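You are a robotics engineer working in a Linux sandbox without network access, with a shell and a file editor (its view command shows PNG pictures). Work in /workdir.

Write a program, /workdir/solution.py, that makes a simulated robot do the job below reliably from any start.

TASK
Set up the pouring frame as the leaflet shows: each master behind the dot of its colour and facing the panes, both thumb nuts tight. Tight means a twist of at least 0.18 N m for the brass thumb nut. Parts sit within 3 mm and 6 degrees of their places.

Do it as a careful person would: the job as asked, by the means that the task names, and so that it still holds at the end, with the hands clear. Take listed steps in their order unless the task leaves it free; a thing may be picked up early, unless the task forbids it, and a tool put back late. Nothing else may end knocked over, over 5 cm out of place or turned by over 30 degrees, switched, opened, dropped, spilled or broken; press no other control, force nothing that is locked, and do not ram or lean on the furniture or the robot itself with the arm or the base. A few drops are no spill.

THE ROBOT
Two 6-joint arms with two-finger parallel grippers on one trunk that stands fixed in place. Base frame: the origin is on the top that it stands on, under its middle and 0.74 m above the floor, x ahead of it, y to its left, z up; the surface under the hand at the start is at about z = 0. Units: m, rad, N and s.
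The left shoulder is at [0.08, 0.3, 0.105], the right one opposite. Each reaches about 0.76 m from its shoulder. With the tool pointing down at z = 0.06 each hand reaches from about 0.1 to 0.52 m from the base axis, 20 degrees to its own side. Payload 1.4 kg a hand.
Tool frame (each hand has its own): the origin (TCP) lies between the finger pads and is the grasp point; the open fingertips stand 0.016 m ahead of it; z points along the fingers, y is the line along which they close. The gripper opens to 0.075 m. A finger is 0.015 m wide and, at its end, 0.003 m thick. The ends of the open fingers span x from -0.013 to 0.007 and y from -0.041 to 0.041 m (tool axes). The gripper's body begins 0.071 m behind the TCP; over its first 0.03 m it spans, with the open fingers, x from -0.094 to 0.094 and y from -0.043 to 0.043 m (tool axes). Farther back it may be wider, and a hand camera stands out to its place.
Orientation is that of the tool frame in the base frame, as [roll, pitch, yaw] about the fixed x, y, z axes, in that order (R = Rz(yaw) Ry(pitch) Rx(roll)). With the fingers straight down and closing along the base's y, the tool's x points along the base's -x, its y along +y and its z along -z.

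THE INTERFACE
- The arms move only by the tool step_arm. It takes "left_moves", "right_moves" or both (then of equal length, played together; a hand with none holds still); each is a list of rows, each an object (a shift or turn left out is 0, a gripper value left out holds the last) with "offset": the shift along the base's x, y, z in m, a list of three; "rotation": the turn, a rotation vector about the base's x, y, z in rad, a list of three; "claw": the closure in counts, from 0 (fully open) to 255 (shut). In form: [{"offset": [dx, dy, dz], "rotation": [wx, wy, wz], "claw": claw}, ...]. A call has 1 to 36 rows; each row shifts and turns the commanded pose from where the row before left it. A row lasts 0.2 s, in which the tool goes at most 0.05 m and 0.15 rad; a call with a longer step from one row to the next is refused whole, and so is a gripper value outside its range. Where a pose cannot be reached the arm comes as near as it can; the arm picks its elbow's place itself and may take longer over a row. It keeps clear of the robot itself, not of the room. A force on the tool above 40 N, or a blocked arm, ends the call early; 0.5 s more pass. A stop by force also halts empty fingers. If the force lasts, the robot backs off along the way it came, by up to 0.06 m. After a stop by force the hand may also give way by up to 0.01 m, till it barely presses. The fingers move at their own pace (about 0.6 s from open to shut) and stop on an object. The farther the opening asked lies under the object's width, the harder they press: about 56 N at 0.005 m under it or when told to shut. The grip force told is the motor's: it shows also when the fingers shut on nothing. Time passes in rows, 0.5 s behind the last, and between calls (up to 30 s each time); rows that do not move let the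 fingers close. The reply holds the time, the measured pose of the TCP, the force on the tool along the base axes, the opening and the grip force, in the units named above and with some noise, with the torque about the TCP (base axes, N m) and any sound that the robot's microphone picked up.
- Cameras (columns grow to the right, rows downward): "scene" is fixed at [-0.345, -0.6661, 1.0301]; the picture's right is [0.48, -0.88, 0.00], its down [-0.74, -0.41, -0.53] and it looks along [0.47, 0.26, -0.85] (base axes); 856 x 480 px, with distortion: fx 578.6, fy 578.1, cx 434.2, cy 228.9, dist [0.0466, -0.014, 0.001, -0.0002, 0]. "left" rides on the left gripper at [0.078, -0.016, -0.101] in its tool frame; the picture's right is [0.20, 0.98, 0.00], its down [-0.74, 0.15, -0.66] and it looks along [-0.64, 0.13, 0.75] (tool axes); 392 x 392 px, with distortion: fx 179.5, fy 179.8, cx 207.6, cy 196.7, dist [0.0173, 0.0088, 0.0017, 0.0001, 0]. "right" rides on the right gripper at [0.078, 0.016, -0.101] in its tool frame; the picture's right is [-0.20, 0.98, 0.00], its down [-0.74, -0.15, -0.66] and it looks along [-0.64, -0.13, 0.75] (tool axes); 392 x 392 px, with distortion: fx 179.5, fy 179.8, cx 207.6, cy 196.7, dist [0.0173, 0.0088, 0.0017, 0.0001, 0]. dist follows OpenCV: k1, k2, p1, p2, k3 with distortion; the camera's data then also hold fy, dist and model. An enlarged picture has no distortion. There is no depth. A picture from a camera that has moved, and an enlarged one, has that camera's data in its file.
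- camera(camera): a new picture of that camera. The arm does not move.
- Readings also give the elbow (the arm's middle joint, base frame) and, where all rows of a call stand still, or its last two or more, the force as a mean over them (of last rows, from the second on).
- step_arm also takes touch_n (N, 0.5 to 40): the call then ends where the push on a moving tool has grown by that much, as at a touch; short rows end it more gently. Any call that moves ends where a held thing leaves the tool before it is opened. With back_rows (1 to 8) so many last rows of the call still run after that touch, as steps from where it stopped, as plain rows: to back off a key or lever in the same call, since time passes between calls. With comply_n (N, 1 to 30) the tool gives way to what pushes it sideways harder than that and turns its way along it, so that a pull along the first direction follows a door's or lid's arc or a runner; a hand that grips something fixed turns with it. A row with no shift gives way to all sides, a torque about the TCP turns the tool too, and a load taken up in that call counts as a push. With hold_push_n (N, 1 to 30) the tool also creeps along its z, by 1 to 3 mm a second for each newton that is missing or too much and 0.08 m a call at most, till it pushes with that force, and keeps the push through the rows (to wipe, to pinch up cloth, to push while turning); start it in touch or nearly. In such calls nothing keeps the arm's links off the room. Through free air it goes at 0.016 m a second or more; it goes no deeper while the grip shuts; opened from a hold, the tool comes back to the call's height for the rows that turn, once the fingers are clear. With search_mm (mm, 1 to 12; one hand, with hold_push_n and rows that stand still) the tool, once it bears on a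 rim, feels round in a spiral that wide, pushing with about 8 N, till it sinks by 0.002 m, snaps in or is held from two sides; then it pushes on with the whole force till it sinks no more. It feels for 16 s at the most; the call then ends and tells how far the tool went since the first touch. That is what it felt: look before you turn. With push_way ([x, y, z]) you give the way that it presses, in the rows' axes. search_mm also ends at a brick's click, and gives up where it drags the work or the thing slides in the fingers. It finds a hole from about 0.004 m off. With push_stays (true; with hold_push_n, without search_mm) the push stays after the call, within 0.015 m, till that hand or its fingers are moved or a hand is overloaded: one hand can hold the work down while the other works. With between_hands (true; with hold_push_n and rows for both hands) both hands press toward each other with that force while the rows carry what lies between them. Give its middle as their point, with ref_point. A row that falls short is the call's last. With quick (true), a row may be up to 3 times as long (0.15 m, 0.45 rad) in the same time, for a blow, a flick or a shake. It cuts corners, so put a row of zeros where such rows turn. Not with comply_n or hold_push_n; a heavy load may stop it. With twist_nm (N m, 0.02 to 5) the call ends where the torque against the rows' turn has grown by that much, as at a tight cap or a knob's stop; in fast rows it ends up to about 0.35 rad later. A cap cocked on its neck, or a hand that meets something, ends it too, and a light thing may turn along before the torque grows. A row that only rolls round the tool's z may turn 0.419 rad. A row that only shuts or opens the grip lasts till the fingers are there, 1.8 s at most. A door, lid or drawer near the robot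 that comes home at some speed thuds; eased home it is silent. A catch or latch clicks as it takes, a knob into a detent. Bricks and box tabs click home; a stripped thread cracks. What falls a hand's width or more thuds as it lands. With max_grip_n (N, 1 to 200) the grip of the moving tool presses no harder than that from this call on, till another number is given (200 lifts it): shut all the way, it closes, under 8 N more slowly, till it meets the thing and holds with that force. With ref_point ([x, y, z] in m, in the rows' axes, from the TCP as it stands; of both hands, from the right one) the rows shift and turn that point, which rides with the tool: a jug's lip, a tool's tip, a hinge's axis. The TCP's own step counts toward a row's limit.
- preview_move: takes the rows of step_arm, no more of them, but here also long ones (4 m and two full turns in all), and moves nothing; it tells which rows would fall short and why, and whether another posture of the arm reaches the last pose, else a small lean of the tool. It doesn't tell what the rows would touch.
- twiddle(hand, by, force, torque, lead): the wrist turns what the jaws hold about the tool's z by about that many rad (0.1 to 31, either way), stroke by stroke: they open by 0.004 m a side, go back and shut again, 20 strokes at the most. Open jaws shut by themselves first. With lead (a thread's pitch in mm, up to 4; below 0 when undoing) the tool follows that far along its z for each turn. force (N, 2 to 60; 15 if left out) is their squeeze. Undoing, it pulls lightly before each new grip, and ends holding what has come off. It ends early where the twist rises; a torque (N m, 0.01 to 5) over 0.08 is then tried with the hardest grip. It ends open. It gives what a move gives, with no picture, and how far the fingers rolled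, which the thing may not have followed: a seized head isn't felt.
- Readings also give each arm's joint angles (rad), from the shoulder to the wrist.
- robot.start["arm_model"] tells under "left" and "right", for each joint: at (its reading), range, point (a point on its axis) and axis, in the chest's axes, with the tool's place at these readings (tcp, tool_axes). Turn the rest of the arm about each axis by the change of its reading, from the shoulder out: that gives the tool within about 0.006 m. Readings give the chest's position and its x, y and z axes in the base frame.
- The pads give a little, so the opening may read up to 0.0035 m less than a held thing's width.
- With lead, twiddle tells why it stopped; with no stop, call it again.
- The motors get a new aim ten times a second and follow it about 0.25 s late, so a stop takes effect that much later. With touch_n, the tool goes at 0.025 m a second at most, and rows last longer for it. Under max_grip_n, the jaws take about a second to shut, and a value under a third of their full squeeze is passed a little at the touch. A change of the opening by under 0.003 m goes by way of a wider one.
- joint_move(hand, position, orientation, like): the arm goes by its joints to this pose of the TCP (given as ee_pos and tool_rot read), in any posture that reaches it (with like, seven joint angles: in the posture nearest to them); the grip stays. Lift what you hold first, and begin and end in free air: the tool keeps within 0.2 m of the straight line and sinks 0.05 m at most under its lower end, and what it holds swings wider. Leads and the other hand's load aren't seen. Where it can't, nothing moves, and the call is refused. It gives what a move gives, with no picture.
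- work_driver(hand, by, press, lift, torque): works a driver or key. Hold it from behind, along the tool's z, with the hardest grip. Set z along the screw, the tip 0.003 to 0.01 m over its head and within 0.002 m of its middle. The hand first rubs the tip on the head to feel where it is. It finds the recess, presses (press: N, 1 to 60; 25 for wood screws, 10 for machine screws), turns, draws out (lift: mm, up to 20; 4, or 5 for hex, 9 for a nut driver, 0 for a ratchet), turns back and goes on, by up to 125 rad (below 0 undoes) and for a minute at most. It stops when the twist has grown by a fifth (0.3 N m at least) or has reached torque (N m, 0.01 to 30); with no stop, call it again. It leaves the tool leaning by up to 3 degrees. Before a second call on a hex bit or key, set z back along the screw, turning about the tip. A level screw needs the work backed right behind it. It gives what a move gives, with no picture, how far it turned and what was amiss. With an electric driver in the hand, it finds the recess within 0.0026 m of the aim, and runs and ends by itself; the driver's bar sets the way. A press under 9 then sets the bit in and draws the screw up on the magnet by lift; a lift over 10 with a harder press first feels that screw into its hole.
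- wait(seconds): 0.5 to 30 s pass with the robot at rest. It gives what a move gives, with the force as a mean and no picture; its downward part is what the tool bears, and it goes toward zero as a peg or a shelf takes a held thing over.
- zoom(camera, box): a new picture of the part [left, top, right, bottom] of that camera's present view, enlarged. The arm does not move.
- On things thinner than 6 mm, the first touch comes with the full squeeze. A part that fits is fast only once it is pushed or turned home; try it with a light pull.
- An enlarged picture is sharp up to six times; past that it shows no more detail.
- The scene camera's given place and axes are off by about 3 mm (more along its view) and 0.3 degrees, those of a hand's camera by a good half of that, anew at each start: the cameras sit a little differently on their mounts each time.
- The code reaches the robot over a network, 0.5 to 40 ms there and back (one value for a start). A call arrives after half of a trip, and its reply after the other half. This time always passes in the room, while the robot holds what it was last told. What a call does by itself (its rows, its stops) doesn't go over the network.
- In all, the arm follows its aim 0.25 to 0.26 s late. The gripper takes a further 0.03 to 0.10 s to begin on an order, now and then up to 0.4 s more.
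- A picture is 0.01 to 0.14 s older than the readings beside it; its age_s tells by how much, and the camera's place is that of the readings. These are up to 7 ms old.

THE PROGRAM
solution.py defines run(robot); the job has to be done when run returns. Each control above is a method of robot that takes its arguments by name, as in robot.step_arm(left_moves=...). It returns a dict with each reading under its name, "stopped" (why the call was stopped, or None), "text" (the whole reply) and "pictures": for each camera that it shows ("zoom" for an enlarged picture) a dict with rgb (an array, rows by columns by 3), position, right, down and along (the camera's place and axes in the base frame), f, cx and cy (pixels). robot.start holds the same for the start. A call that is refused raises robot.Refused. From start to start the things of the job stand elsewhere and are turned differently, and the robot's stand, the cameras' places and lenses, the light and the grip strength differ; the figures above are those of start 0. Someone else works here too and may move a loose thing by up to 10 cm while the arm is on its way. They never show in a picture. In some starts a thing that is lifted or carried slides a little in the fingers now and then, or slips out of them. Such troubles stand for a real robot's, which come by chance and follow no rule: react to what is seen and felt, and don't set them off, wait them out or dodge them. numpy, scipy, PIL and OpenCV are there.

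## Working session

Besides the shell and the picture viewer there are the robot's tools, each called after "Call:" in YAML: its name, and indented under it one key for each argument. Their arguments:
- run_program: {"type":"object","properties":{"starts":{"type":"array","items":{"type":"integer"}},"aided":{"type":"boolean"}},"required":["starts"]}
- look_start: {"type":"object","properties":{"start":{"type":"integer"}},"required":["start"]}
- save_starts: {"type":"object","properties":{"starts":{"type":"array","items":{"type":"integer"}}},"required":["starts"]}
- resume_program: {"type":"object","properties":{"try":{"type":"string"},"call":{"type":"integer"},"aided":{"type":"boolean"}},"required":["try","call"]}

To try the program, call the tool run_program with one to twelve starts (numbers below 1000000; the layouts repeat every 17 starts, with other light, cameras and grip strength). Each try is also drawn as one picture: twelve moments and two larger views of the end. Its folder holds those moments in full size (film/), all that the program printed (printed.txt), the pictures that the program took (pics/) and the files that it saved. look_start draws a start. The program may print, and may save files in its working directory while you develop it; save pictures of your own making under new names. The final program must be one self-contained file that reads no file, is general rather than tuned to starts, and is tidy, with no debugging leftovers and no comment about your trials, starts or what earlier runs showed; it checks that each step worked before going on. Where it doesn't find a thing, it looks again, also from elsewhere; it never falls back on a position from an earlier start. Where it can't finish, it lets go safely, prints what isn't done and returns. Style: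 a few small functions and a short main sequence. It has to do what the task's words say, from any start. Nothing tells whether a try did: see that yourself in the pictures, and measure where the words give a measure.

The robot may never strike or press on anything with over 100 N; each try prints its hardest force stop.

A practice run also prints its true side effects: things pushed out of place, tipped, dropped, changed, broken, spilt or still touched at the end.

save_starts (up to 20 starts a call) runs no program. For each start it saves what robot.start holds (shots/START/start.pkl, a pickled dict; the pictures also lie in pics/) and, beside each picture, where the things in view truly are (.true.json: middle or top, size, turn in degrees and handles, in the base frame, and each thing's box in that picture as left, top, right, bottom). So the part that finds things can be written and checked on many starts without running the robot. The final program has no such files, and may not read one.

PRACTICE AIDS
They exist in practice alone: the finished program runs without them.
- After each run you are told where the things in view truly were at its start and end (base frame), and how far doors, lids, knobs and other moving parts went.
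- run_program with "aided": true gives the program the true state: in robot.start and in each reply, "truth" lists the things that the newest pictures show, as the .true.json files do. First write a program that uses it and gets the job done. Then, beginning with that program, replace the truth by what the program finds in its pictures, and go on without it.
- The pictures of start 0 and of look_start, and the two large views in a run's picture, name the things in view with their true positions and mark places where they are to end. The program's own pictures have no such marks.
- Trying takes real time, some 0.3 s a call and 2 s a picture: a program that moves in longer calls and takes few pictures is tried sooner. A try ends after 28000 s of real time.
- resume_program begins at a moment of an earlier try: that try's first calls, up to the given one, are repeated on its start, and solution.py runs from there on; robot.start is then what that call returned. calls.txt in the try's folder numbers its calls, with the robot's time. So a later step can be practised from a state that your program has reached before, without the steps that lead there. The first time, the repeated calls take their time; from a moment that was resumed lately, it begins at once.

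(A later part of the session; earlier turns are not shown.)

```bash
cd /workdir; ls -R runs/003_start1 | head -60; cat runs/003_start1/calls.txt; head -c 2500 runs/003_start1/printed.txt
```

```text
runs/003_start1:
calls.txt
film
film.png
pics
printed.txt
solution.py

runs/003_start1/film:
00_0s.png
01_0s.png
02_0s.png
03_1s.png
04_1s.png
05_1s.png
06_1s.png
07_1s.png
08_1s.png
09_1s.png
10_1s.png
11_1s.png

runs/003_start1/pics:
000_left.json
000_left.png
000_right.json
000_right.png
000_scene.json
000_scene.png
002_scene.json
002_scene.png
003_zoom.json
003_zoom.png
004_zoom.json
004_zoom.png
005_zoom.json
005_zoom.png
006_zoom.json
006_zoom.png
007_zoom.json
007_zoom.png
008_zoom.json
008_zoom.png
009_zoom.json
009_zoom.png
010_zoom.json
010_zoom.png
011_zoom.json
011_zoom.png
012_zoom.json
012_zoom.png
1 0.7 s step_arm
2 0.8 s camera
3 0.8 s zoom
4 0.8 s zoom
5 0.9 s zoom
6 0.9 s zoom
7 0.9 s zoom
8 1.0 s zoom
9 1.0 s zoom
10 1.0 s zoom
11 1.1 s zoom
12 1.1 s zoom
taken
{'position': array([-0.1582,  0.4267,  0.8038]), 'right': array([-0.755 , -0.6558,  0.    ]), 'down': array([-0.4891,  0.563 , -0.6662]), 'along': array([ 0.4369, -0.5029, -0.7458]), 'f': 1151.0, 'cx': 792.4, 'cy': 456.8, 'age_s': 0.08, 'rgb': (479, 856, 3)} None
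{'position': array([-0.1582,  0.4267,  0.8038]), 'right': array([-0.755 , -0.6558,  0.    ]), 'down': array([-0.4891,  0.563 , -0.6662]), 'along': array([ 0.4369, -0.5029, -0.7458]), 'f': 3444.8, 'cx': 1937.4, 'cy': 770.3, 'age_s': 0.11, 'rgb': (479, 856, 3)} None
{'position': array([-0.1582,  0.4267,  0.8038]), 'right': array([-0.755 , -0.6558,  0.    ]), 'down': array([-0.4891,  0.563 , -0.6662]), 'along': array([ 0.4369, -0.5029, -0.7458]), 'f': 3437.7, 'cx': 1522.5, 'cy': 1007.9, 'age_s': 0.084, 'rgb': (479, 856, 3)} None
{'position': array([-0.1582,  0.4267,  0.8038]), 'right': array([-0.755 , -0.6558,  0.    ]), 'down': array([-0.4891,  0.563 , -0.6662]), 'along': array([ 0.4369, -0.5029, -0.7458]), 'f': 3448.4, 'cx': 1109.8, 'cy': 1250.2, 'age_s': 0.104, 'rgb': (479, 856, 3)} None
{'position': array([-0.1582,  0.4267,  0.8038]), 'right': array([-0.755 , -0.6558,  0.    ]), 'down': array([-0.4891,  0.563 , -0.6662]), 'along': array([ 0.4369, -0.5029, -0.7458]), 'f': 3448.4, 'cx': 1822.5, 'cy': 353.0, 'age_s': 0.077, 'rgb': (479, 856, 3)} None
{'position': array([-0.1582,  0.4267,  0.8038]), 'right': array([-0.755 , -0.6558,  0.    ]), 'down': array([-0.4891,  0.563 , -0.6662]), 'along': array([ 0.4369, -0.5029, -0.7458]), 'f': 3441.2, 'cx': 1406.5, 'cy': 592.3, 'age_s': 0.107, 'rgb': (479, 856, 3)} None
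{'position': array([-0.1582,  0.4267,  0.8038]), 'right': array([-0.755 , -0.6558,  0.    ]), 'down': array([-0.4891,  0.563 , -0.6662]), 'along': array([ 0.4369, -0.5029, -0.7458]), 'f': 3056.0, 'cx': 927.6, 'cy': 632.8, 'age_s': 0.081, 'rgb': (479, 856, 3)} None
{'position': array([-0.1582,  0.4267,  0.8038]), 'right': array([-0.755 , -0.6558,  0.    ]), 'down': array([-0.4891,  0.563 , -0.6662]), 'along': array([ 0.4369, -0.5029, -0.7458]), 'f': 1719.7, 'cx': 619.5, 'cy': 116.6, 'age_s': 0.055, 'rgb': (479, 856, 3)} None
{'position': array([-0.1582,  0.4267,  0.8038]), 'right': array([-0.755 , -0.6558,  0.    ]), 'down': array([-0.4891,  0.563 , -0.6662]), 'along': array([ 0.4369, -0.5029, -0.7458]), 'f': 1718.8, 'cx': 350.8, 'cy': 385.7, 'age_s': 0.085, 'rgb': (479, 856, 3)} None
{'position': array([-0.1582,  0.4267,  0.8038]), 'right': array([-0.755 , -0.6558,  0.    ]), 'down': ar
```

View /workdir/runs/003_start1/pics/003_zoom.png

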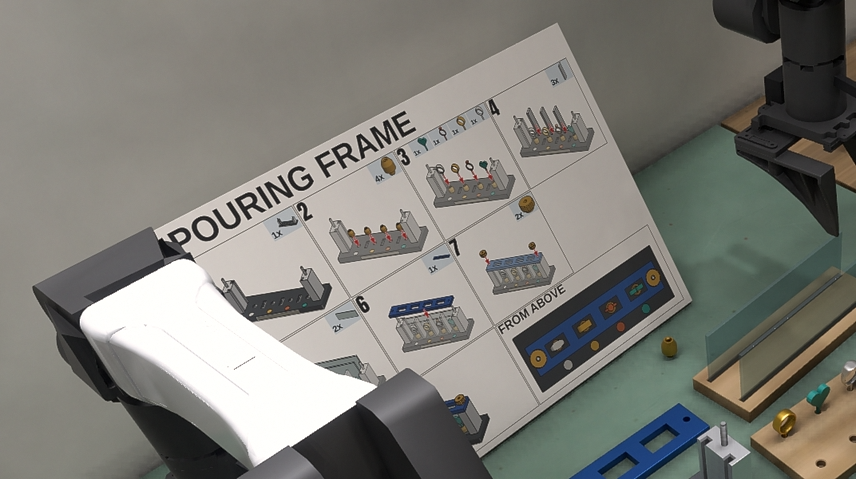

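View /workdir/runs/003_start1/pics/005_zoom.png

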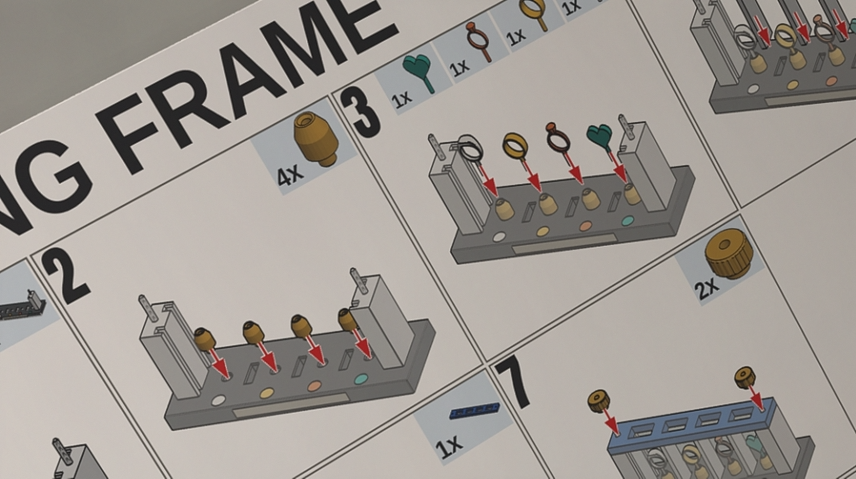

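View /workdir/runs/003_start1/pics/010_zoom.png

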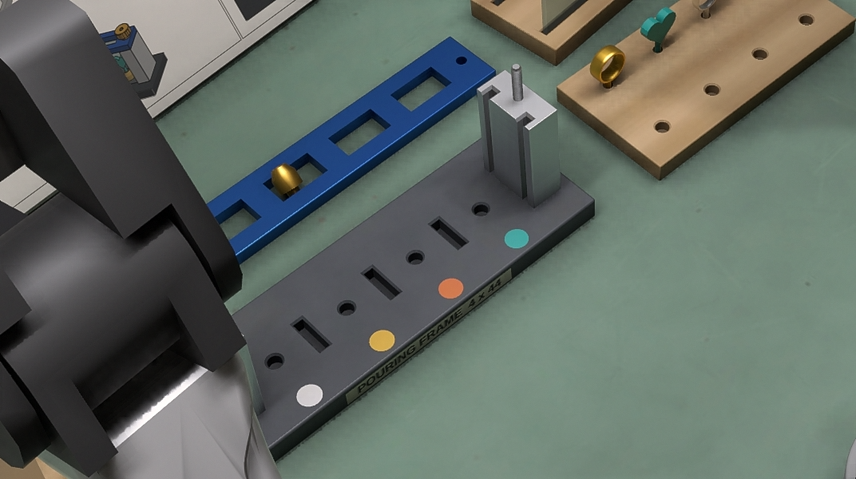

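View /workdir/runs/003_start1/pics/011_zoom.png

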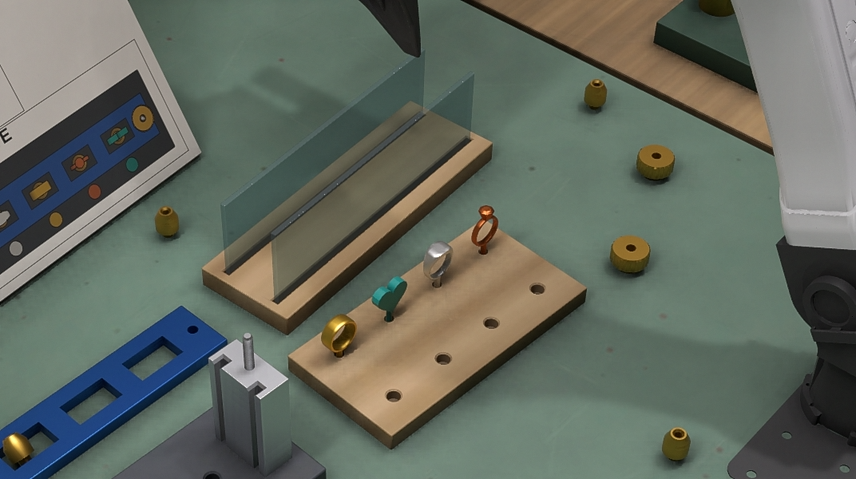

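```bash
cd /workdir; cat > solution.py <<'E'
import numpy as np, cv2
def run(robot):
    up=[{"offset":[-0.005,0,0.02]}]*6
    r=robot.step_arm(left_moves=up, right_moves=up)
    print(r['text']); print({k:v for k,v in r.items() if k not in('text','pictures','truth')}, r['pictures'].keys())
    r=robot.step_arm(left_moves=[{"offset":[-0.015,0.02,0.0],"rotation":[0,0,0.07]}]*14, right_moves=[{"offset":[-0.015,-0.02,0.0],"rotation":[0,0,-0.07]}]*14)
    print(r['text'])
    r=robot.camera(camera="scene")
    for box in ([110,100,250,180],[180,60,320,140],[250,20,390,100],[130,170,270,250],[200,130,340,210],[270,110,410,200],[170,220,310,300],[290,190,450,350],[150,300,330,420]):
        r=robot.zoom(camera="scene",box=box)
    print(r['text'])
    print(r['truth'])
    r=robot.zoom(camera="left",box=[100,100,200,150])
    print(r['text'],r['pictures']['zoom']['rgb'].shape)
E
```

```text
(no output)
```

Call:
run_program:
  starts: [1]
  aided: true

```text
start 1: the program ran to its end; ended at 5 s after 13 calls; force stops 0; side effects: none; picture: runs/004_start1/film.png
truly, at the start (base frame, m): pouring frame middle [0.319, 0.085, 0.056], turned -94.0 degrees; brass sprue former middle [0.418, 0.068, 0.01], turned -24.0 degrees; silver signet master middle [0.315, -0.202, 0.026], turned -95.0 degrees; brass sprue former middle [0.352, -0.43, 0.011], turned 116.0 degrees; gold band master middle [0.323, -0.114, 0.025], turned -95.0 degrees; brass sprue former middle [0.491, -0.131, 0.011], turned 92.0 degrees; copper stone master middle [0.311, -0.245, 0.029], turned -95.0 degrees; brass sprue former middle [0.123, -0.191, 0.011], turned -151.0 degrees; teal heart master middle [0.319, -0.158, 0.025], turned -95.0 degrees; aluminium divider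 middle [0.295, 0.306, 0.044], turned -5.0 degrees; aluminium divider middle [0.349, 0.301, 0.044], turned -5.0 degrees; aluminium divider middle [0.404, 0.296, 0.044], turned -5.0 degrees; clear pane middle [0.385, -0.224, 0.04], turned -88.0 degrees; clear pane middle [0.427, -0.223, 0.04], turned -88.0 degrees; blue top plate middle [0.416, 0.037, 0.005], turned -93.0 degrees; brass thumb nut middle [0.278, -0.398, 0.008], turned -67.0 degrees
truly, at the end (base frame, m): pouring frame middle [0.319, 0.085, 0.056], turned -94.0 degrees; brass sprue former middle [0.418, 0.068, 0.01], turned -24.0 degrees; silver signet master middle [0.315, -0.202, 0.026], turned -95.0 degrees; brass sprue former middle [0.352, -0.43, 0.011], turned 116.0 degrees; gold band master middle [0.323, -0.114, 0.025], turned -95.0 degrees; brass sprue former middle [0.491, -0.131, 0.011], turned 92.0 degrees; copper stone master middle [0.311, -0.245, 0.029], turned -95.0 degrees; brass sprue former middle [0.123, -0.191, 0.011], turned -151.0 degrees; teal heart master middle [0.319, -0.158, 0.025], turned -95.0 degrees; aluminium divider middle [0.295, 0.306, 0.044], turned -5.0 degrees; aluminium divider middle [0.349, 0.301, 0.044], turned -5.0 degrees; aluminium divider middle [0.404, 0.296, 0.044], turned -5.0 degrees; clear pane middle [0.385, -0.224, 0.04], turned -88.0 degrees; clear pane middle [0.427, -0.223, 0.04], turned -88.0 degrees; blue top plate middle [0.416, 0.037, 0.005], turned -93.0 degrees; brass thumb nut middle [0.278, -0.398, 0.008], turned -67.0 degrees
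 0.0], [0.0, 0.0, 1.0]]
4.00 times; it has an f, cx and cy of its own
[{'name': 'pouring frame', 'centre': [0.319, 0.085, 0.056], 'size': [0.256, 0.084, 0.112], 'yaw': -94.0, 'tilt': 0, 'foot_top_z': [0.0, 0.112]}, {'name': 'brass sprue former', 'centre': [0.418, 0.068, 0.01], 'size': [0.016, 0.016, 0.022], 'yaw': -24.0, 'tilt': 47, 'foot_top_z': [-0.005, 0.024]}, {'name': 'silver signet master', 'centre': [0.315, -0.202, 0.026], 'size': [0.023, 0.011, 0.041], 'yaw': -95.0, 'tilt': 0, 'foot_top_z': [0.005, 0.046]}, {'name': 'brass sprue former', 'centre': [0.352, -0.43, 0.011], 'size': [0.016, 0.016, 0.022], 'yaw': 116.0, 'tilt': 0, 'foot_top_z': [0.0, 0.022]}, {'name': 'gold band master', 'centre': [0.323, -0.114, 0.025], 'size': [0.023, 0.009, 0.04], 'yaw': -95.0, 'tilt': 0, 'foot_top_z': [0.005, 0.045]}, {'name': 'brass sprue former', 'centre': [0.491, -0.131, 0.011], 'size': [0.016, 0.016, 0.022], 'yaw': 92.0, 'tilt': 0, 'foot_top_z': [0.0, 0.022]}, {'name': 'copper stone master', 'centre': [0.311, -0.245, 0.029], 'size': [0.023, 0.01, 0.047], 'yaw': -95.0, 'tilt': 0, 'foot_top_z': [0.005, 0.052]}, {'name': 'brass sprue former', 'centre': [0.123, -0.191, 0.011], 'size': [0.016, 0.016, 0.022], 'yaw': -151.0, 'tilt': 0, 'foot_top_z': [0.0, 0.022]}, {'name': 'teal heart master', 'centre': [0.319, -0.158, 0.025], 'size': [0.026, 0.006, 0.039], 'yaw': -95.0, 'tilt': 0, 'foot_top_z': [0.005, 0.044]}, {'name': 'aluminium divider', 'centre': [0.295, 0.306, 0.044], 'size': [0.006, 0.024, 0.08], 'yaw': -5.0, 'tilt': 0, 'foot_top_z': [0.004, 0.084]}, {'name': 'aluminium divider', 'centre': [0.349, 0.301, 0.044], 'size': [0.006, 0.024, 0.08], 'yaw': -5.0, 'tilt': 0, 'foot_top_z': [0.004, 0.084]}, {'name': 'aluminium divider', 'centre': [0.404, 0.296, 0.044], 'size': [0.006, 0.024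, 0.08], 'yaw': -5.0, 'tilt': 0, 'foot_top_z': [0.004, 0.084]}, {'name': 'clear pane', 'centre': [0.385, -0.224, 0.04], 'size': [0.206, 0.004, 0.07], 'yaw': -88.0, 'tilt': 0, 'foot_top_z': [0.005, 0.075]}, {'name': 'clear pane', 'centre': [0.427, -0.223, 0.04], 'size': [0.206, 0.004, 0.07], 'yaw': -88.0, 'tilt': 0, 'foot_top_z': [0.005, 0.075]}, {'name': 'blue top plate', 'centre': [0.416, 0.037, 0.005], 'size': [0.238, 0.044, 0.01], 'yaw': -93.0, 'tilt': 0, 'foot_top_z': [0.0, 0.01]}, {'name': 'brass thumb nut', 'centre': [0.278, -0.398, 0.008], 'size': [0.026, 0.026, 0.016], 'yaw': -67.0, 'tilt': 0, 'foot_top_z': [0.0, 0.016]}]
3.95 times; it has an f, cx and cy of its own (392, 392, 3)
```

```bash
cd /workdir; head -c 5000 runs/004_start1/printed.txt; cat runs/004_start1/calls.txt; python3 -c "
import cv2,numpy as np
ims=[cv2.imread(f'runs/004_start1/pics/{i:03d}_zoom.png') for i in (4,5,6,7,8,10)]
cv2.imwrite('dev/v/a.jpg',np.vstack([np.hstack(ims[i:i+2]) for i in (0,2,4)]))"
```

```text
time_s: 0.9
left_ee_pos: [0.3876, 0.2962, 0.1471]
left_tool_rot: [-3.134, -0.031, 3.14]
left_force: [-0.9, 0.1, -0.4]
left_torque: [-0.01, -0.01, 0.02]
left_gripper_width: 0.0748
left_gripper_force: 0.0
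left_joint angles: [0.007, 0.433, 0.0, 1.215, 1.527, 1.564, 0.007]
left_elbow: [0.1924, 0.2971, 0.3456]
right_ee_pos: [0.3916, -0.297, 0.1424]
right_tool_rot: [3.138, -0.044, 3.136]
right_force: [-1.4, 1.5, -0.8]
right_torque: [0.0, -0.02, -0.03]
right_gripper_width: 0.075
right_gripper_force: 0.0
right_joint angles: [0.005, 0.456, 0.0, 1.201, 1.529, 1.566, 0.01]
right_elbow: [0.1982, -0.3008, 0.3391]
right hand out of reach, approached as far as the arm can: row 2 (row 2: joint 4 at its end (1 is at the shoulder); short by 0.011 m and 0.0 rad)
left joints allow a turn about the tool's z of: [2.094, -2.094]
right joints allow a turn about the tool's z of: [2.094, -2.094]
chest position: [0.0001, -0.0002, 0.1049]
chest axes: [[1.0, 0.0, 0.0], [0.0, 1.0, 0.0], [0.0, 0.0, 1.0]]
{'stopped': None, 'time_s': 0.9, 'left_ee_pos': [0.3876, 0.2962, 0.1471], 'left_tool_rot': [-3.134, -0.031, 3.14], 'left_force': [-0.9, 0.1, -0.4], 'left_torque': [-0.01, -0.01, 0.02], 'left_gripper_width': 0.0748, 'left_gripper_force': 0.0, 'left_joint angles': [0.007, 0.433, 0.0, 1.215, 1.527, 1.564, 0.007], 'left_elbow': [0.1924, 0.2971, 0.3456], 'right_ee_pos': [0.3916, -0.297, 0.1424], 'right_tool_rot': [3.138, -0.044, 3.136], 'right_force': [-1.4, 1.5, -0.8], 'right_torque': [0.0, -0.02, -0.03], 'right_gripper_width': 0.075, 'right_gripper_force': 0.0, 'right_joint angles': [0.005, 0.456, 0.0, 1.201, 1.529, 1.566, 0.01], 'right_elbow': [0.1982, -0.3008, 0.3391], 'right hand out of reach, approached as far as the arm can': 'row 2 (row 2: joint 4 at its end (1 is at the shoulder); short by 0.011 m and 0.0 rad)', "left joints allow a turn about the tool's z of": [2.094, -2.094], "right joints allow a turn about the tool's z of": [2.094, -2.094], 'chest position': [0.0001, -0.0002, 0.1049], 'chest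 axes': [[1.0, 0.0, 0.0], [0.0, 1.0, 0.0], [0.0, 0.0, 1.0]]} dict_keys([])
time_s: 4.3
left_ee_pos: [0.1779, 0.5742, 0.1509]
left_tool_rot: [-3.136, -0.021, -2.164]
left_force: [-1.1, -2.4, -1.8]
left_torque: [0.04, 0.0, 0.02]
left_gripper_width: 0.0748
left_gripper_force: 0.1
left_joint angles: [-1.141, 0.295, 0.0, 1.388, 1.482, 1.569, -0.164]
left_elbow: [0.0993, 0.3877, 0.3592]
right_ee_pos: [0.1793, -0.5773, 0.1459]
right_tool_rot: [3.14, -0.028, 2.161]
right_force: [-1.0, 1.4, -1.0]
right_torque: [0.01, 0.0, -0.03]
right_gripper_width: 0.075
right_gripper_force: 0.0
right_joint angles: [-1.14, 0.312, 0.0, 1.384, 1.471, 1.574, -0.159]
right_elbow: [0.1039, -0.3942, 0.3568]
left joints allow a turn about the tool's z of: [1.92, -2.269]
right joints allow a turn about the tool's z of: [2.269, -1.92]
chest position: [0.0001, -0.0002, 0.1049]
chest axes: [[1.0, 0.0, 0.0], [0.0, 1.0, 0.0], [0.0, 0.0, 1.0]]
4.00 times; it has an f, cx and cy of its own
[{'name': 'pouring frame', 'centre': [0.319, 0.085, 0.056], 'size': [0.256, 0.084, 0.112], 'yaw': -94.0, 'tilt': 0, 'foot_top_z': [0.0, 0.112]}, {'name': 'brass sprue former', 'centre': [0.418, 0.068, 0.01], 'size': [0.016, 0.016, 0.022], 'yaw': -24.0, 'tilt': 47, 'foot_top_z': [-0.005, 0.024]}, {'name': 'silver signet master', 'centre': [0.315, -0.202, 0.026], 'size': [0.023, 0.011, 0.041], 'yaw': -95.0, 'tilt': 0, 'foot_top_z': [0.005, 0.046]}, {'name': 'brass sprue former', 'centre': [0.352, -0.43, 0.011], 'size': [0.016, 0.016, 0.022], 'yaw': 116.0, 'tilt': 0, 'foot_top_z': [0.0, 0.022]}, {'name': 'gold band master', 'centre': [0.323, -0.114, 0.025], 'size': [0.023, 0.009, 0.04], 'yaw': -95.0, 'tilt': 0, 'foot_top_z': [0.005, 0.045]}, {'name': 'brass sprue former', 'centre': [0.491, -0.131, 0.011], 'size': [0.016, 0.016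, 0.022], 'yaw': 92.0, 'tilt': 0, 'foot_top_z': [0.0, 0.022]}, {'name': 'copper stone master', 'centre': [0.311, -0.245, 0.029], 'size': [0.023, 0.01, 0.047], 'yaw': -95.0, 'tilt': 0, 'foot_top_z': [0.005, 0.052]}, {'name': 'brass sprue former', 'centre': [0.123, -0.191, 0.011], 'size': [0.016, 0.016, 0.022], 'yaw': -151.0, 'tilt': 0, 'foot_top_z': [0.0, 0.022]}, {'name': 'teal heart master', 'centre': [0.319, -0.158, 0.025], 'size': [0.026, 0.006, 0.039], 'yaw': -95.0, 'tilt': 0, 'foot_top_z': [0.005, 0.044]}, {'name': 'aluminium divider', 'centre': [0.295, 0.306, 0.044], 'size': [0.006, 0.024, 0.08], 'yaw': -5.0, 'tilt': 0, 'foot_top_z': [0.004, 0.084]}, {'name': 'aluminium divider', 'centre': [0.349, 0.301, 0.044], 'size': [0.006, 0.024, 0.08], 'yaw': -5.0, 'tilt': 0, 'foot_top_z': [0.004, 0.084]}, {'name': 'aluminium divider', 'centre': [0.404, 0.296, 0.044], 'size': [0.006, 0.024, 0.08], 'yaw': -5.0, 'tilt': 0, 'foot_top_z': [0.004, 0.084]}, {'name': 'clear pane', 'centre': [0.385, -0.224, 0.04], 'size': [0.206, 0.004, 0.07], 'yaw': -88.0, 'tilt': 0, 'foot_top_z': [0.005, 0.075]}, {'name': 'clear pane', 'centre': [0.427, -0.223, 0.04], 'size': [0.206, 0.004, 0.07], 'yaw': -1 0.9 s step_arm
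2 4.3 s step_arm
3 4.3 s camera
4 4.3 s zoom
5 4.4 s zoom
6 4.4 s zoom
7 4.4 s zoom
8 4.5 s zoom
9 4.5 s zoom
10 4.6 s zoom
11 4.6 s zoom
12 4.6 s zoom
13 4.7 s zoom
```

View /workdir/dev/v/a.jpg

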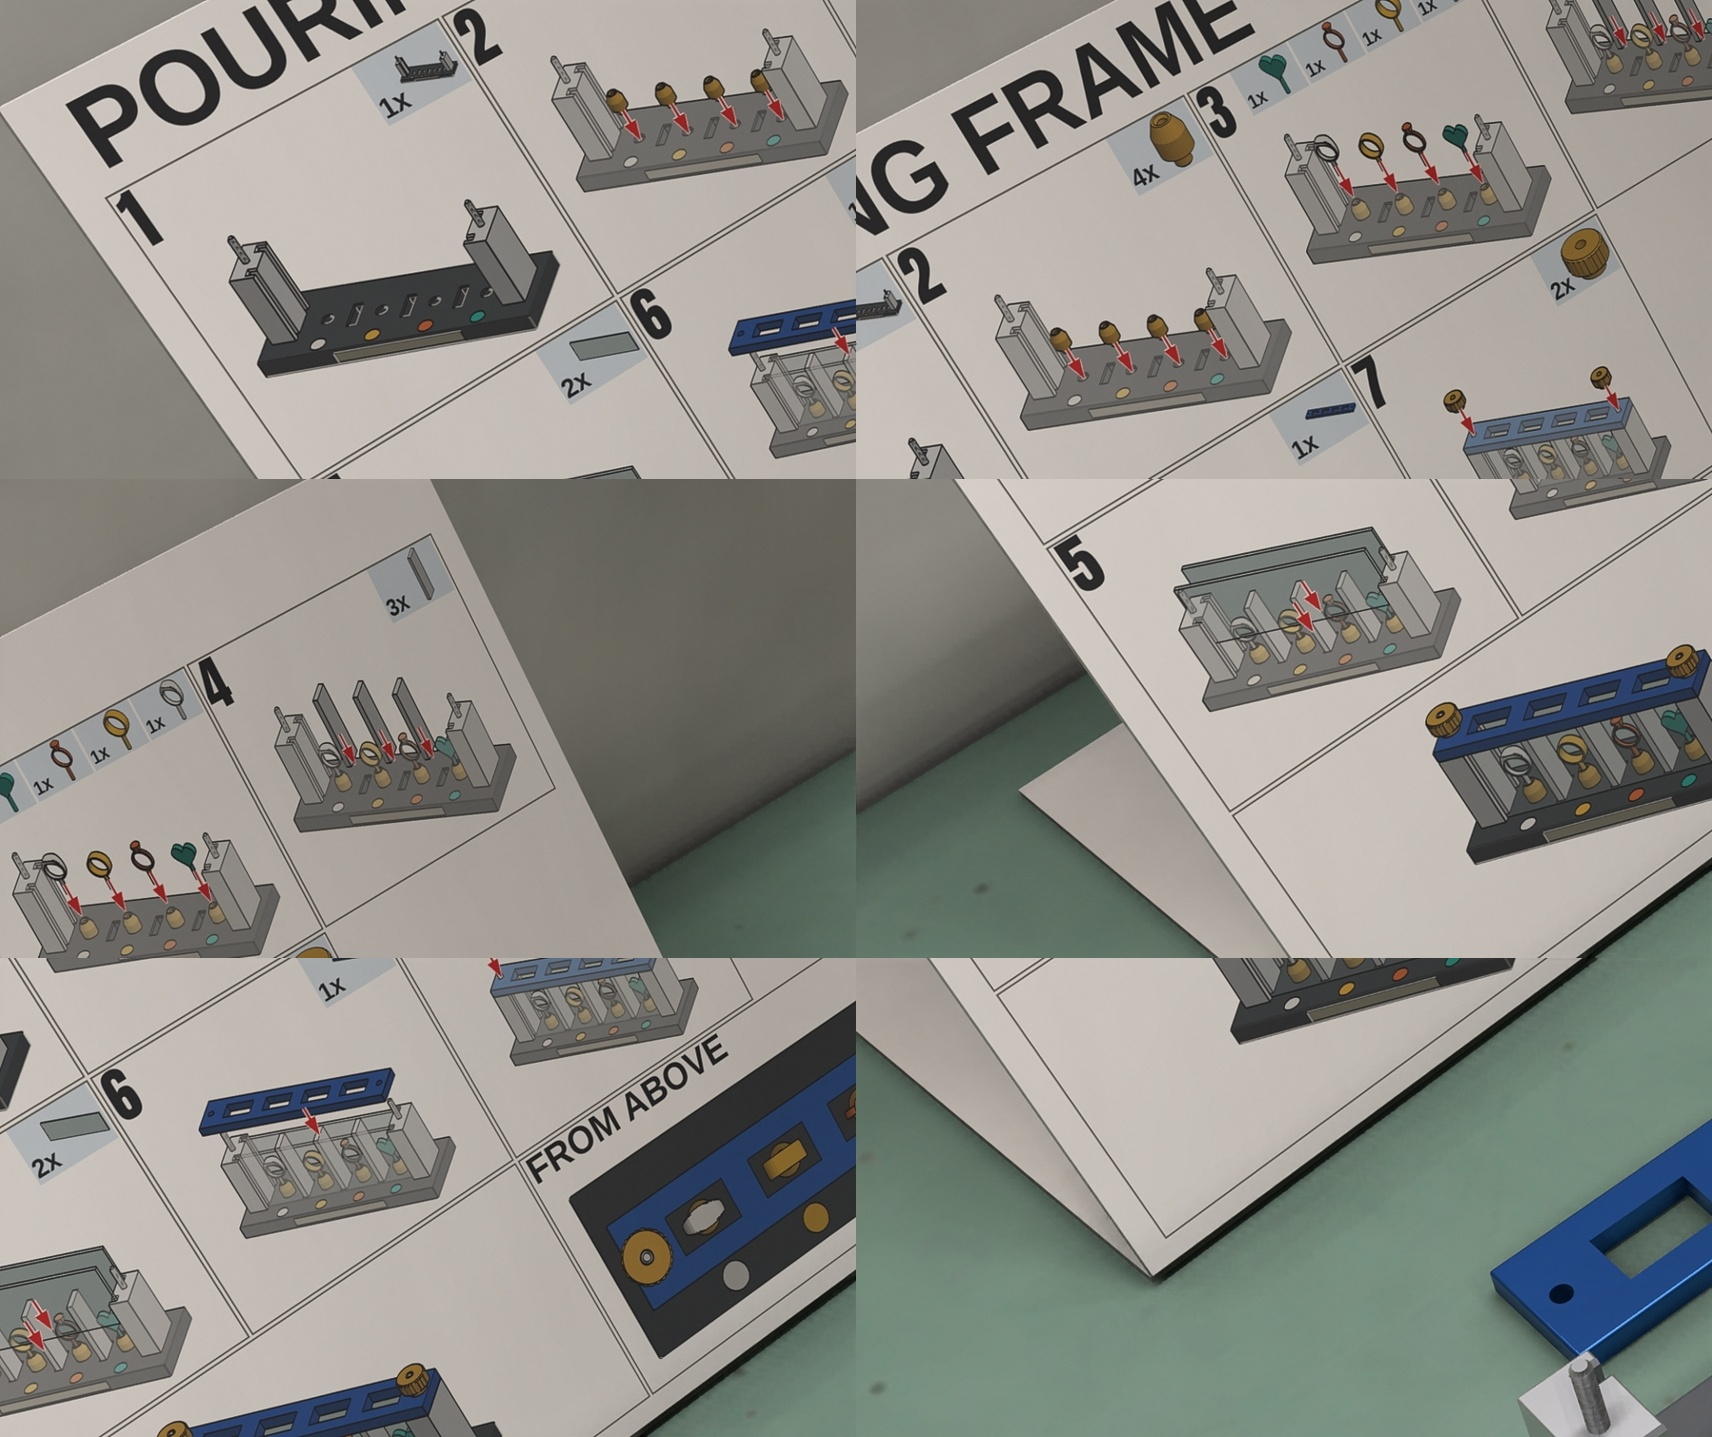

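```bash
cd /workdir; cat > dev/kin.py <<'E'
import numpy as np
from scipy.spatial.transform import Rotation as Rot
UP=np.array([0,0,1.])
BASE={'left':np.array([0.06,0.3,0.]),'right':np.array([0.06,-0.3,0.])}
L1,L2,L3,L4,OFF=0.264,0.2522,0.074,0.1661,0.044
LO=np.array([-2.583,-1.536,0.035,-1.536,-1.535,-2.059]);HI=np.array([2.583,2.059,3.054,1.536,1.535,2.059])
FA=0.2405
def rv(v): return Rot.from_rotvec(v).as_matrix()
def vr(R): return Rot.from_matrix(R).as_rotvec()
def rpy(a): return Rot.from_euler('xyz',a).as_matrix()
def unit(v): v=np.asarray(v,float); return v/np.linalg.norm(v)
def fk(hand,q):
    u=np.array([np.cos(q[0]),np.sin(q[0]),0]); w=np.cross(UP,u)
    d=lambda a: np.sin(a)*u+np.cos(a)*UP
    s=BASE[hand]+0.02*u+0.105*UP
    e=s+L1*d(q[1]); p5=e+L2*d(q[1]+q[2]-FA); d5=d(q[1]+q[2]+q[3]); p6=p5+L3*d5
    n=np.cross(w,d5)
    R=rv(n*q[4])@np.column_stack([n,w,d5])@rv([0,0,q[5]])
    return p6+R@[OFF,0,L4],R,(s,e,p5,p6)
def ik(hand,p,R):
    p6=p-R@[OFF,0,L4]; v=p6-BASE[hand]
    yaw=np.arctan2(v[1],v[0]); u=np.array([np.cos(yaw),np.sin(yaw),0]); w=np.cross(UP,u)
    z=R[:,2]; d5=unit(z-(z@w)*w); n=np.cross(w,d5)
    side=-np.arcsin(np.clip(z@w,-1,1))
    roll=np.arctan2(R[:,0]@np.cross(z,n),R[:,0]@n)
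    v=p6-L3*d5-BASE[hand]-0.02*u-0.105*UP; r,h=v@u,v[2]
    c=(r*r+h*h-L1*L1-L2*L2)/(2*L1*L2)
    if abs(c)>1: return None
    b=np.arccos(c); a=np.arctan2(r,h)-np.arctan2(L2*np.sin(b),L1+L2*c)
    pitch=np.arctan2(d5@u,d5[2])%(2*np.pi)
    return np.array([yaw,a,b+FA,pitch-a-b-FA,side,roll])
def margin(hand,p,R):
    q=ik(hand,p,R)
    return -1 if q is None else min((q-LO).min(),(HI-q).min())
E
python3 - <<'E'
import sys; sys.path.insert(0,'/workdir/dev')
from kin import *
import pickle
np.set_printoptions(precision=4,suppress=True)
for s in range(4):
  d=pickle.load(open(f'/workdir/shots/{s}/start.pkl','rb'))
  for h in ('left','right'):
    m=d['arm_model'][h]; P=np.array(m['point']);A=np.array(m['axis'])
    print(ik(h,np.array(d[h+'_ee_pos']),rpy(d[h+'_tool_rot'])),np.array(d[h+'_joint angles']),np.linalg.norm(P[3]-P[1]).round(4),np.linalg.norm(P[4]-P[3]).round(4))
print(ik('left',np.array([0.1779, 0.5742, 0.1509]),rpy([-3.136, -0.021, -2.164])),[-1.141, 0.295, 0.0, 1.388, 1.482, 1.569, -0.164])
print(ik('right',np.array([0.1793, -0.5773, 0.1459]),rpy([3.14, -0.028, 2.161])),[-1.14, 0.312, 0.0, 1.384, 1.471, 1.574, -0.159])
E
```

```text
[-0.0069  0.4509  1.3355  1.3922  0.0059 -0.0073] [0.007 0.45  0.    1.337 1.391 1.566 0.007] 0.2641 0.2522
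[ 0.0063  0.4646  1.2825  1.4315 -0.0019  0.0079] [0.007 0.464 0.    1.281 1.433 1.569 0.009] 0.2641 0.2522
[-0.0059  0.4503  1.3381  1.3792  0.0068 -0.0063] [0.007 0.45  0.    1.337 1.381 1.564 0.007] 0.2641 0.2522
[ 0.0068  0.4658  1.2861  1.4257 -0.004   0.0104] [0.007 0.466 0.    1.286 1.428 1.567 0.01 ] 0.264 0.2523
[-0.0068  0.4507  1.3362  1.3806  0.0038 -0.0084] [0.007 0.45  0.    1.335 1.382 1.566 0.009] 0.264 0.2522
[ 0.0075  0.4673  1.2812  1.432  -0.0048  0.0059] [0.007 0.466 0.    1.283 1.431 1.566 0.005] 0.264 0.2523
[-0.0076  0.4589  1.2631  1.4455  0.0058 -0.008 ] [0.007 0.456 0.    1.265 1.445 1.566 0.007] 0.264 0.2523
[ 0.0058  0.4628  1.2541  1.4478 -0.0064 -0.0098] [ 0.007  0.463  0.     1.253  1.449  1.566 -0.01 ] 0.264 0.2523
[1.1418 0.2955 1.3867 1.481  0.0021 0.1642] [-1.141, 0.295, 0.0, 1.388, 1.482, 1.569, -0.164]
[-1.1398  0.3131  1.3849  1.4715  0.0029 -0.1592] [-1.14, 0.312, 0.0, 1.384, 1.471, 1.574, -0.159]
```

```bash
cd /workdir; cat > dev/mv.py <<'E'
from kin import *
import pickle,time
DOWN=np.diag([-1.,1,-1])
def tool(yaw,lean=(0,0,0)): return rv(lean)@rv([0,0,yaw])@DOWN
class Arm:
    def __init__(s,robot,hand):
        s.robot,s.hand=robot,hand; s.take(robot.start); s.cp,s.cR=s.p.copy(),s.R.copy()
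    def take(s,r):
        s.r=r; h=s.hand
        s.p=np.array(r[h+'_ee_pos']); s.R=rpy(r[h+'_tool_rot']); s.F=np.array(r[h+'_force']); s.q=np.array(r[h+'_joint angles']); s.w=r[h+'_gripper_width']
        for k in r:
            if 'reach' in k: print('  !',k,r[k])
        if r['stopped']: print('  stopped',r['stopped'])
    def step(s,rows,**kw):
        r=s.robot.step_arm(**{s.hand+'_moves':rows},**kw); s.take(r); return r
    def line(s,p,R=None,v=0.03,claw=None,pad=0,**kw):
        R=s.cR if R is None else R
        d=np.array(p)-s.cp; a=vr(R@s.cR.T)
        n=int(max(1,np.ceil(np.linalg.norm(d)/v),np.ceil(np.linalg.norm(a)/0.12)))
        row={'offset':(d/n).tolist(),'rotation':(a/n).tolist()}
        if claw is not None: row['claw']=claw
        r=s.step([row]*n+[{}]*pad,**kw); s.cp,s.cR=np.array(p,float),R; return r
E
cat > solution.py <<'E'
import sys; sys.path.insert(0,'/workdir/dev')
from mv import *
np.set_printoptions(precision=4,suppress=True)
def proj(c,p):
    v=np.array(p)-c['position']; return np.array([c['cx']+c['f']*(v@c['right'])/(v@c['along']),c['cy']+c['f']*(v@c['down'])/(v@c['along'])])
def run(robot):
    t0=time.time()
    L,Rr=Arm(robot,'left'),Arm(robot,'right')
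    L.line([0.35,0.3,0.14]); Rr.line([0.35,-0.3,0.14])
    L.line([0.16,0.58,0.15],tool(1.0)); Rr.line([0.16,-0.58,0.15],tool(-1.0))
    sc=robot.start['pictures']['scene']; log=[]
    def z(p,cam='scene',c=sc,w=71,h=40):
        u=proj(c,p); r=robot.zoom(camera=cam,box=[int(u[0]-w),int(u[1]-h),int(u[0]+w),int(u[1]+h)]); log.append(r); 
    for p in ([.312,.089,.04],[.447,.07,0],[.334,.288,.04],[.448,-.22,.03],[.31,-.2,.02]): z(p)
    print('t',time.time()-t0)
    L.line([0.33,0.3,0.15],tool(0))
    for p,R in (([0.30,0.10,0.125],tool(0)),([0.30,0.12,0.125],tool(-0.7)),([0.27,0.10,0.125],tool(0,(0,-0.4,0))),([0.30,0.13,0.135],tool(-1.57))):
        L.line(p,R); print(L.p-p,vr(L.R@R.T))
        r=robot.camera(camera='left'); log.append(r)
        c=r['pictures']['left']
        for t in ([.312,.089,.015],[.312,0.0,.05],[.312,.17,.05]):
            u=np.clip(proj(c,t),65,327); log.append(robot.zoom(camera='left',box=[int(u[0]-65),int(u[1]-65),int(u[0]+65),int(u[1]+65)]))
    z(L.p+[0,0,0.06])
    print('t',time.time()-t0)
    for d in [[0.001,0,0]]*4+[[-0.001,0,0]]*6+[[0,0.001,0]]*4+[[0,-0.001,0]]*6+[[0,0,0.001]]*4+[[0,0,-0.001]]*6:
        L.line(L.cp+d); print(d,(L.p-L.cp)*1000,vr(L.R@L.cR.T),L.F)
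    print('t',time.time()-t0)
    pickle.dump(log,open('log.pkl','wb'))
E
```

```text
(no output)
```

Call:
run_program:
  starts: [6]

```text
start 6: the program ran to its end; ended at 41 s after 61 calls; force stops 0; side effects: none; picture: runs/005_start6/film.png
truly, at the start (base frame, m): pouring frame middle [0.312, 0.089, 0.056], turned -87.0 degrees; brass sprue former middle [0.14, -0.232, 0.011], turned -148.0 degrees; silver signet master middle [0.333, -0.224, 0.026], turned -88.0 degrees; brass sprue former middle [0.395, 0.052, 0.011], turned 115.0 degrees; gold band master middle [0.329, -0.136, 0.025], turned -88.0 degrees; brass sprue former middle [0.207, -0.063, 0.011], turned -109.0 degrees; copper stone master middle [0.335, -0.268, 0.029], turned -88.0 degrees; brass sprue former middle [0.12, -0.137, 0.011], turned -31.0 degrees; teal heart master middle [0.331, -0.18, 0.025], turned -88.0 degrees; aluminium divider middle [0.279, 0.283, 0.044], turned 5.0 degrees; aluminium divider middle [0.334, 0.288, 0.044], turned 5.0 degrees; aluminium divider middle [0.388, 0.293, 0.044], turned 5.0 degrees; clear pane middle [0.428, -0.221, 0.04], turned -85.0 degrees; clear pane middle [0.469, -0.218, 0.04], turned -85.0 degrees; blue top plate middle [0.447, 0.07, 0.005], turned -90.0 degrees; brass thumb nut middle [0.269, -0.33, 0.008], turned -117.0 degrees
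truly, at the end (base frame, m): pouring frame middle [0.312, 0.089, 0.056], turned -87.0 degrees; brass sprue former middle [0.14, -0.232, 0.011], turned -148.0 degrees; silver signet master middle [0.333, -0.224, 0.026], turned -88.0 degrees; brass sprue former middle [0.395, 0.052, 0.011], turned 115.0 degrees; gold band master middle [0.329, -0.136, 0.025], turned -88.0 degrees; brass sprue former middle [0.207, -0.063, 0.011], turned -109.0 degrees; copper stone master middle [0.335, -0.268, 0.029], turned -88.0 degrees; brass sprue former middle [0.12, -0.137, 0.011], turned -31.0 degrees; teal heart master middle [0.331, -0.18, 0.025], turned -88.0 degrees; aluminium divider middle [0.334, 0.288, 0.044], turned 5.0 degrees; aluminium divider middle [0.388, 0.293, 0.044], turned 5.0 degrees; clear pane middle [0.428, -0.221, 0.04], turned -85.0 degrees; clear pane middle [0.469, -0.218, 0.04], turned -85.0 degrees; blue top plate middle [0.447, 0.07, 0.005], turned -90.0 degrees; brass thumb nut middle [0.269, -0.33, 0.008], turned -117.0 degrees; brass thumb nut middle [0.332, -0.375, 0.008], turned -99.0 degrees
t 7.800736665725708
[-0.0016 -0.0003 -0.0003] [-0.0056  0.002  -0.0016]
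[ 0.0013 -0.0017 -0.0019] [0.0033 0.0064 0.0104]
[ 0.0006 -0.0019 -0.0007] [-0.0005  0.009   0.0002]
[-0.0001 -0.0038  0.    ] [-0.007  -0.0016  0.0024]
t 22.394360542297363
[0.001, 0, 0] [-0.5 -2.9 -0.5] [-0.007   0.0006  0.0044] [-0.5  0.3 -1.2]
[0.001, 0, 0] [-0.3 -2.5 -0.1] [-0.005   0.0016  0.0024] [-1.3 -0.1 -0.6]
[0.001, 0, 0] [-1.3 -2.7 -0.1] [-0.007   0.0004  0.0024] [-0.7  0.6 -0.1]
[0.001, 0, 0] [-1.1 -2.3  0.1] [-0.007   0.0004  0.0024] [-1.5  1.4 -0.6]
[-0.001, 0, 0] [ 0.1 -2.4  0.1] [-0.009  -0.0016  0.0024] [ 0.3 -1.4  0.1]
[-0.001, 0, 0] [-0.1 -3.1 -0.4] [-0.007  -0.0004  0.0004] [ 0.7 -0.3  1.2]
[-0.001, 0, 0] [-0.2 -2.6 -1.2] [-0.005   0.0016 -0.0006] [-1.1  0.5 -0.5]
[-0.001, 0, 0] [ 0.4 -2.2 -1.6] [-0.003   0.0036 -0.0006] [ 1.7 -0.9  0. ]
[-0.001, 0, 0] [ 1.  -2.4 -1.7] [-0.002   0.0056 -0.0006] [ 1.  -0.4  0.6]
[-0.001, 0, 0] [-0.2 -1.7 -2. ] [-0.002   0.0066 -0.0006] [ 2.3 -1.7  0.4]
[0, 0.001, 0] [-0.2 -1.7 -2. ] [-0.003   0.0056  0.0014] [ 1.8 -0.8  1.2]
[0, 0.001, 0] [-0.4 -2.4 -2.2] [-0.002   0.0076  0.0014] [ 0.5 -0.5  0.8]
[0, 0.001, 0] [-0.4 -2.9 -1.8] [-0.002   0.0056  0.0014] [ 0.6 -0.2 -0.2]
[0, 0.001, 0] [-0.5 -2.8 -2.5] [-0.      0.0066  0.0024] [ 0.8 -1.2  0.7]
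[0, -0.001, 0] [-0.8 -1.7 -3.6] [0.002  0.0086 0.0024] [-2.8  0.  -0.9]
[0, -0.001, 0] [-1.5 -1.4 -3.2] [-0.      0.0086  0.0014] [-0.9  0.6 -0.4]
[0, -0.001, 0] [-1.2 -1.1 -3.4] [-0.      0.0066 -0.0006] [-0.3  1.   0.5]
[0, -0.001, 0] [ 0.3 -1.7 -1.3] [-0.005   0.0016 -0.0006] [ 0.   0.8 -0.3]
[0, -0.001, 0] [-0.2 -1.4 -1.5] [-0.007   0.0004 -0.0006] [-0.3  1.3 -0.1]
[0, -0.001, 0] [-0.2 -0.4 -1.4] [-0.007   0.0004 -0.0006] [-0.3  0.5  0.3]
[0, 0, 0.001] [-0.1 -1.6 -1.3] [-0.007   0.0004 -0.0006] [-1.1  0.8 -0.7]
[0, 0, 0.001] [ 0.1 -1.7 -1.8] [-0.009  -0.0016 -0.0006] [-2.6  2.6 -0.9]
[0, 0, 0.001] [ 0.3 -1.5 -1.3] [-0.009  -0.0016 -0.0006] [-0.3  0.5 -1.1]
[0, 0, 0.001] [ 0.5 -2.2 -0.7] [-0.009  -0.0016 -0.0006] [-0.3  1.5  0.3]
[0, 0, -0.001] [ 0.6 -2.6 -0.5] [-0.007   0.0004 -0.0006] [-1.1  0.7 -0.6]
[0, 0, -0.001] [ 0.7 -2.4  0.5] [-0.009  -0.0016 -0.0006] [ 0.2 -0.4  0.8]
[0, 0, -0.001] [ 0.3 -1.9  0.3] [-0.007   0.0004 -0.0006] [ 0.5 -0.5  0.3]
[0, 0, -0.001] [ 0.5 -2.3  0.8] [-0.007   0.0004 -0.0006] [0.1 0.1 0.3]
[0, 0, -0.001] [ 0.5 -1.8  0.3] [-0.005   0.0016  0.0014] [0.3 0.4 0.5]
[0, 0, -0.001] [ 0.4 -1.7  1.3] [-0.005   0.0016  0.0014] [-0.4  0.5  0.4]
t 35.625250577926636
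```

```bash
cd /workdir; cat > dev/mont.py <<'E'
import sys,cv2,numpy as np,glob
def mont(ims,cols,out='/workdir/dev/v/a.jpg',scale=1):
    ims=[cv2.resize(i,None,fx=scale,fy=scale,interpolation=cv2.INTER_AREA if scale<1 else cv2.INTER_CUBIC) if scale!=1 else i for i in ims]
    h=max(i.shape[0] for i in ims);w=max(i.shape[1] for i in ims)
    ims=[cv2.copyMakeBorder(i,0,h-i.shape[0],0,w-i.shape[1],0) for i in ims]
    while len(ims)%cols: ims.append(ims[0]*0)
    cv2.imwrite(out,np.vstack([np.hstack(ims[i:i+cols]) for i in range(0,len(ims),cols)]),[1,92])
if __name__=='__main__':
    d,cols,scale=sys.argv[1],int(sys.argv[2]),float(sys.argv[3])
    d=glob.glob(f'/workdir/runs/{d}*')[0]
    ims=[]
    for n in sys.argv[4:]:
        f=sorted(glob.glob(f'{d}/pics/{int(n):03d}_*.png'))[0]; im=cv2.imread(f); cv2.putText(im,n,(3,14),0,.5,(0,0,255),1); ims.append(im)
    mont(ims,cols,scale=scale)
E
ls runs/005_start6/ runs/005_start6/pics | grep -v json | tr '\n' ' '; python3 dev/mont.py 005 2 1 5 6 7 8 9 31
```

```text
runs/005_start6/: calls.txt film film.png log.pkl pics printed.txt solution.py  runs/005_start6/pics: 000_left.png 000_right.png 000_scene.png 006_zoom.png 007_zoom.png 008_zoom.png 009_zoom.png 010_zoom.png 013_left.png 014_zoom.png 015_zoom.png 016_zoom.png 019_left.png 020_zoom.png 021_zoom.png 022_zoom.png 024_left.png 025_zoom.png 026_zoom.png 027_zoom.png 030_left.png 031_zoom.png 032_zoom.png 033_zoom.png 034_zoom.png Traceback (most recent call last):
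  File "/workdir/dev/mont.py", line 13, in <module>
    f=sorted(glob.glob(f'{d}/pics/{int(n):03d}_*.png'))[0]; im=cv2.imread(f); cv2.putText(im,n,(3,14),0,.5,(0,0,255),1); ims.append(im)
      ~~~~~~~~~~~~~~~~~~~~~~~~~~~~~~~~~~~~~~~~~~~~~~~~~^^^
IndexError: list index out of range
```

```bash
cd /workdir; python3 dev/mont.py 005 2 1 6 7 8 9 10 34; cp dev/v/a.jpg dev/v/b.jpg; python3 dev/mont.py 005 4 1 13 14 15 16 19 20 21 22 24 25 26 27 30 31 32 33
```

```text
(no output)
```

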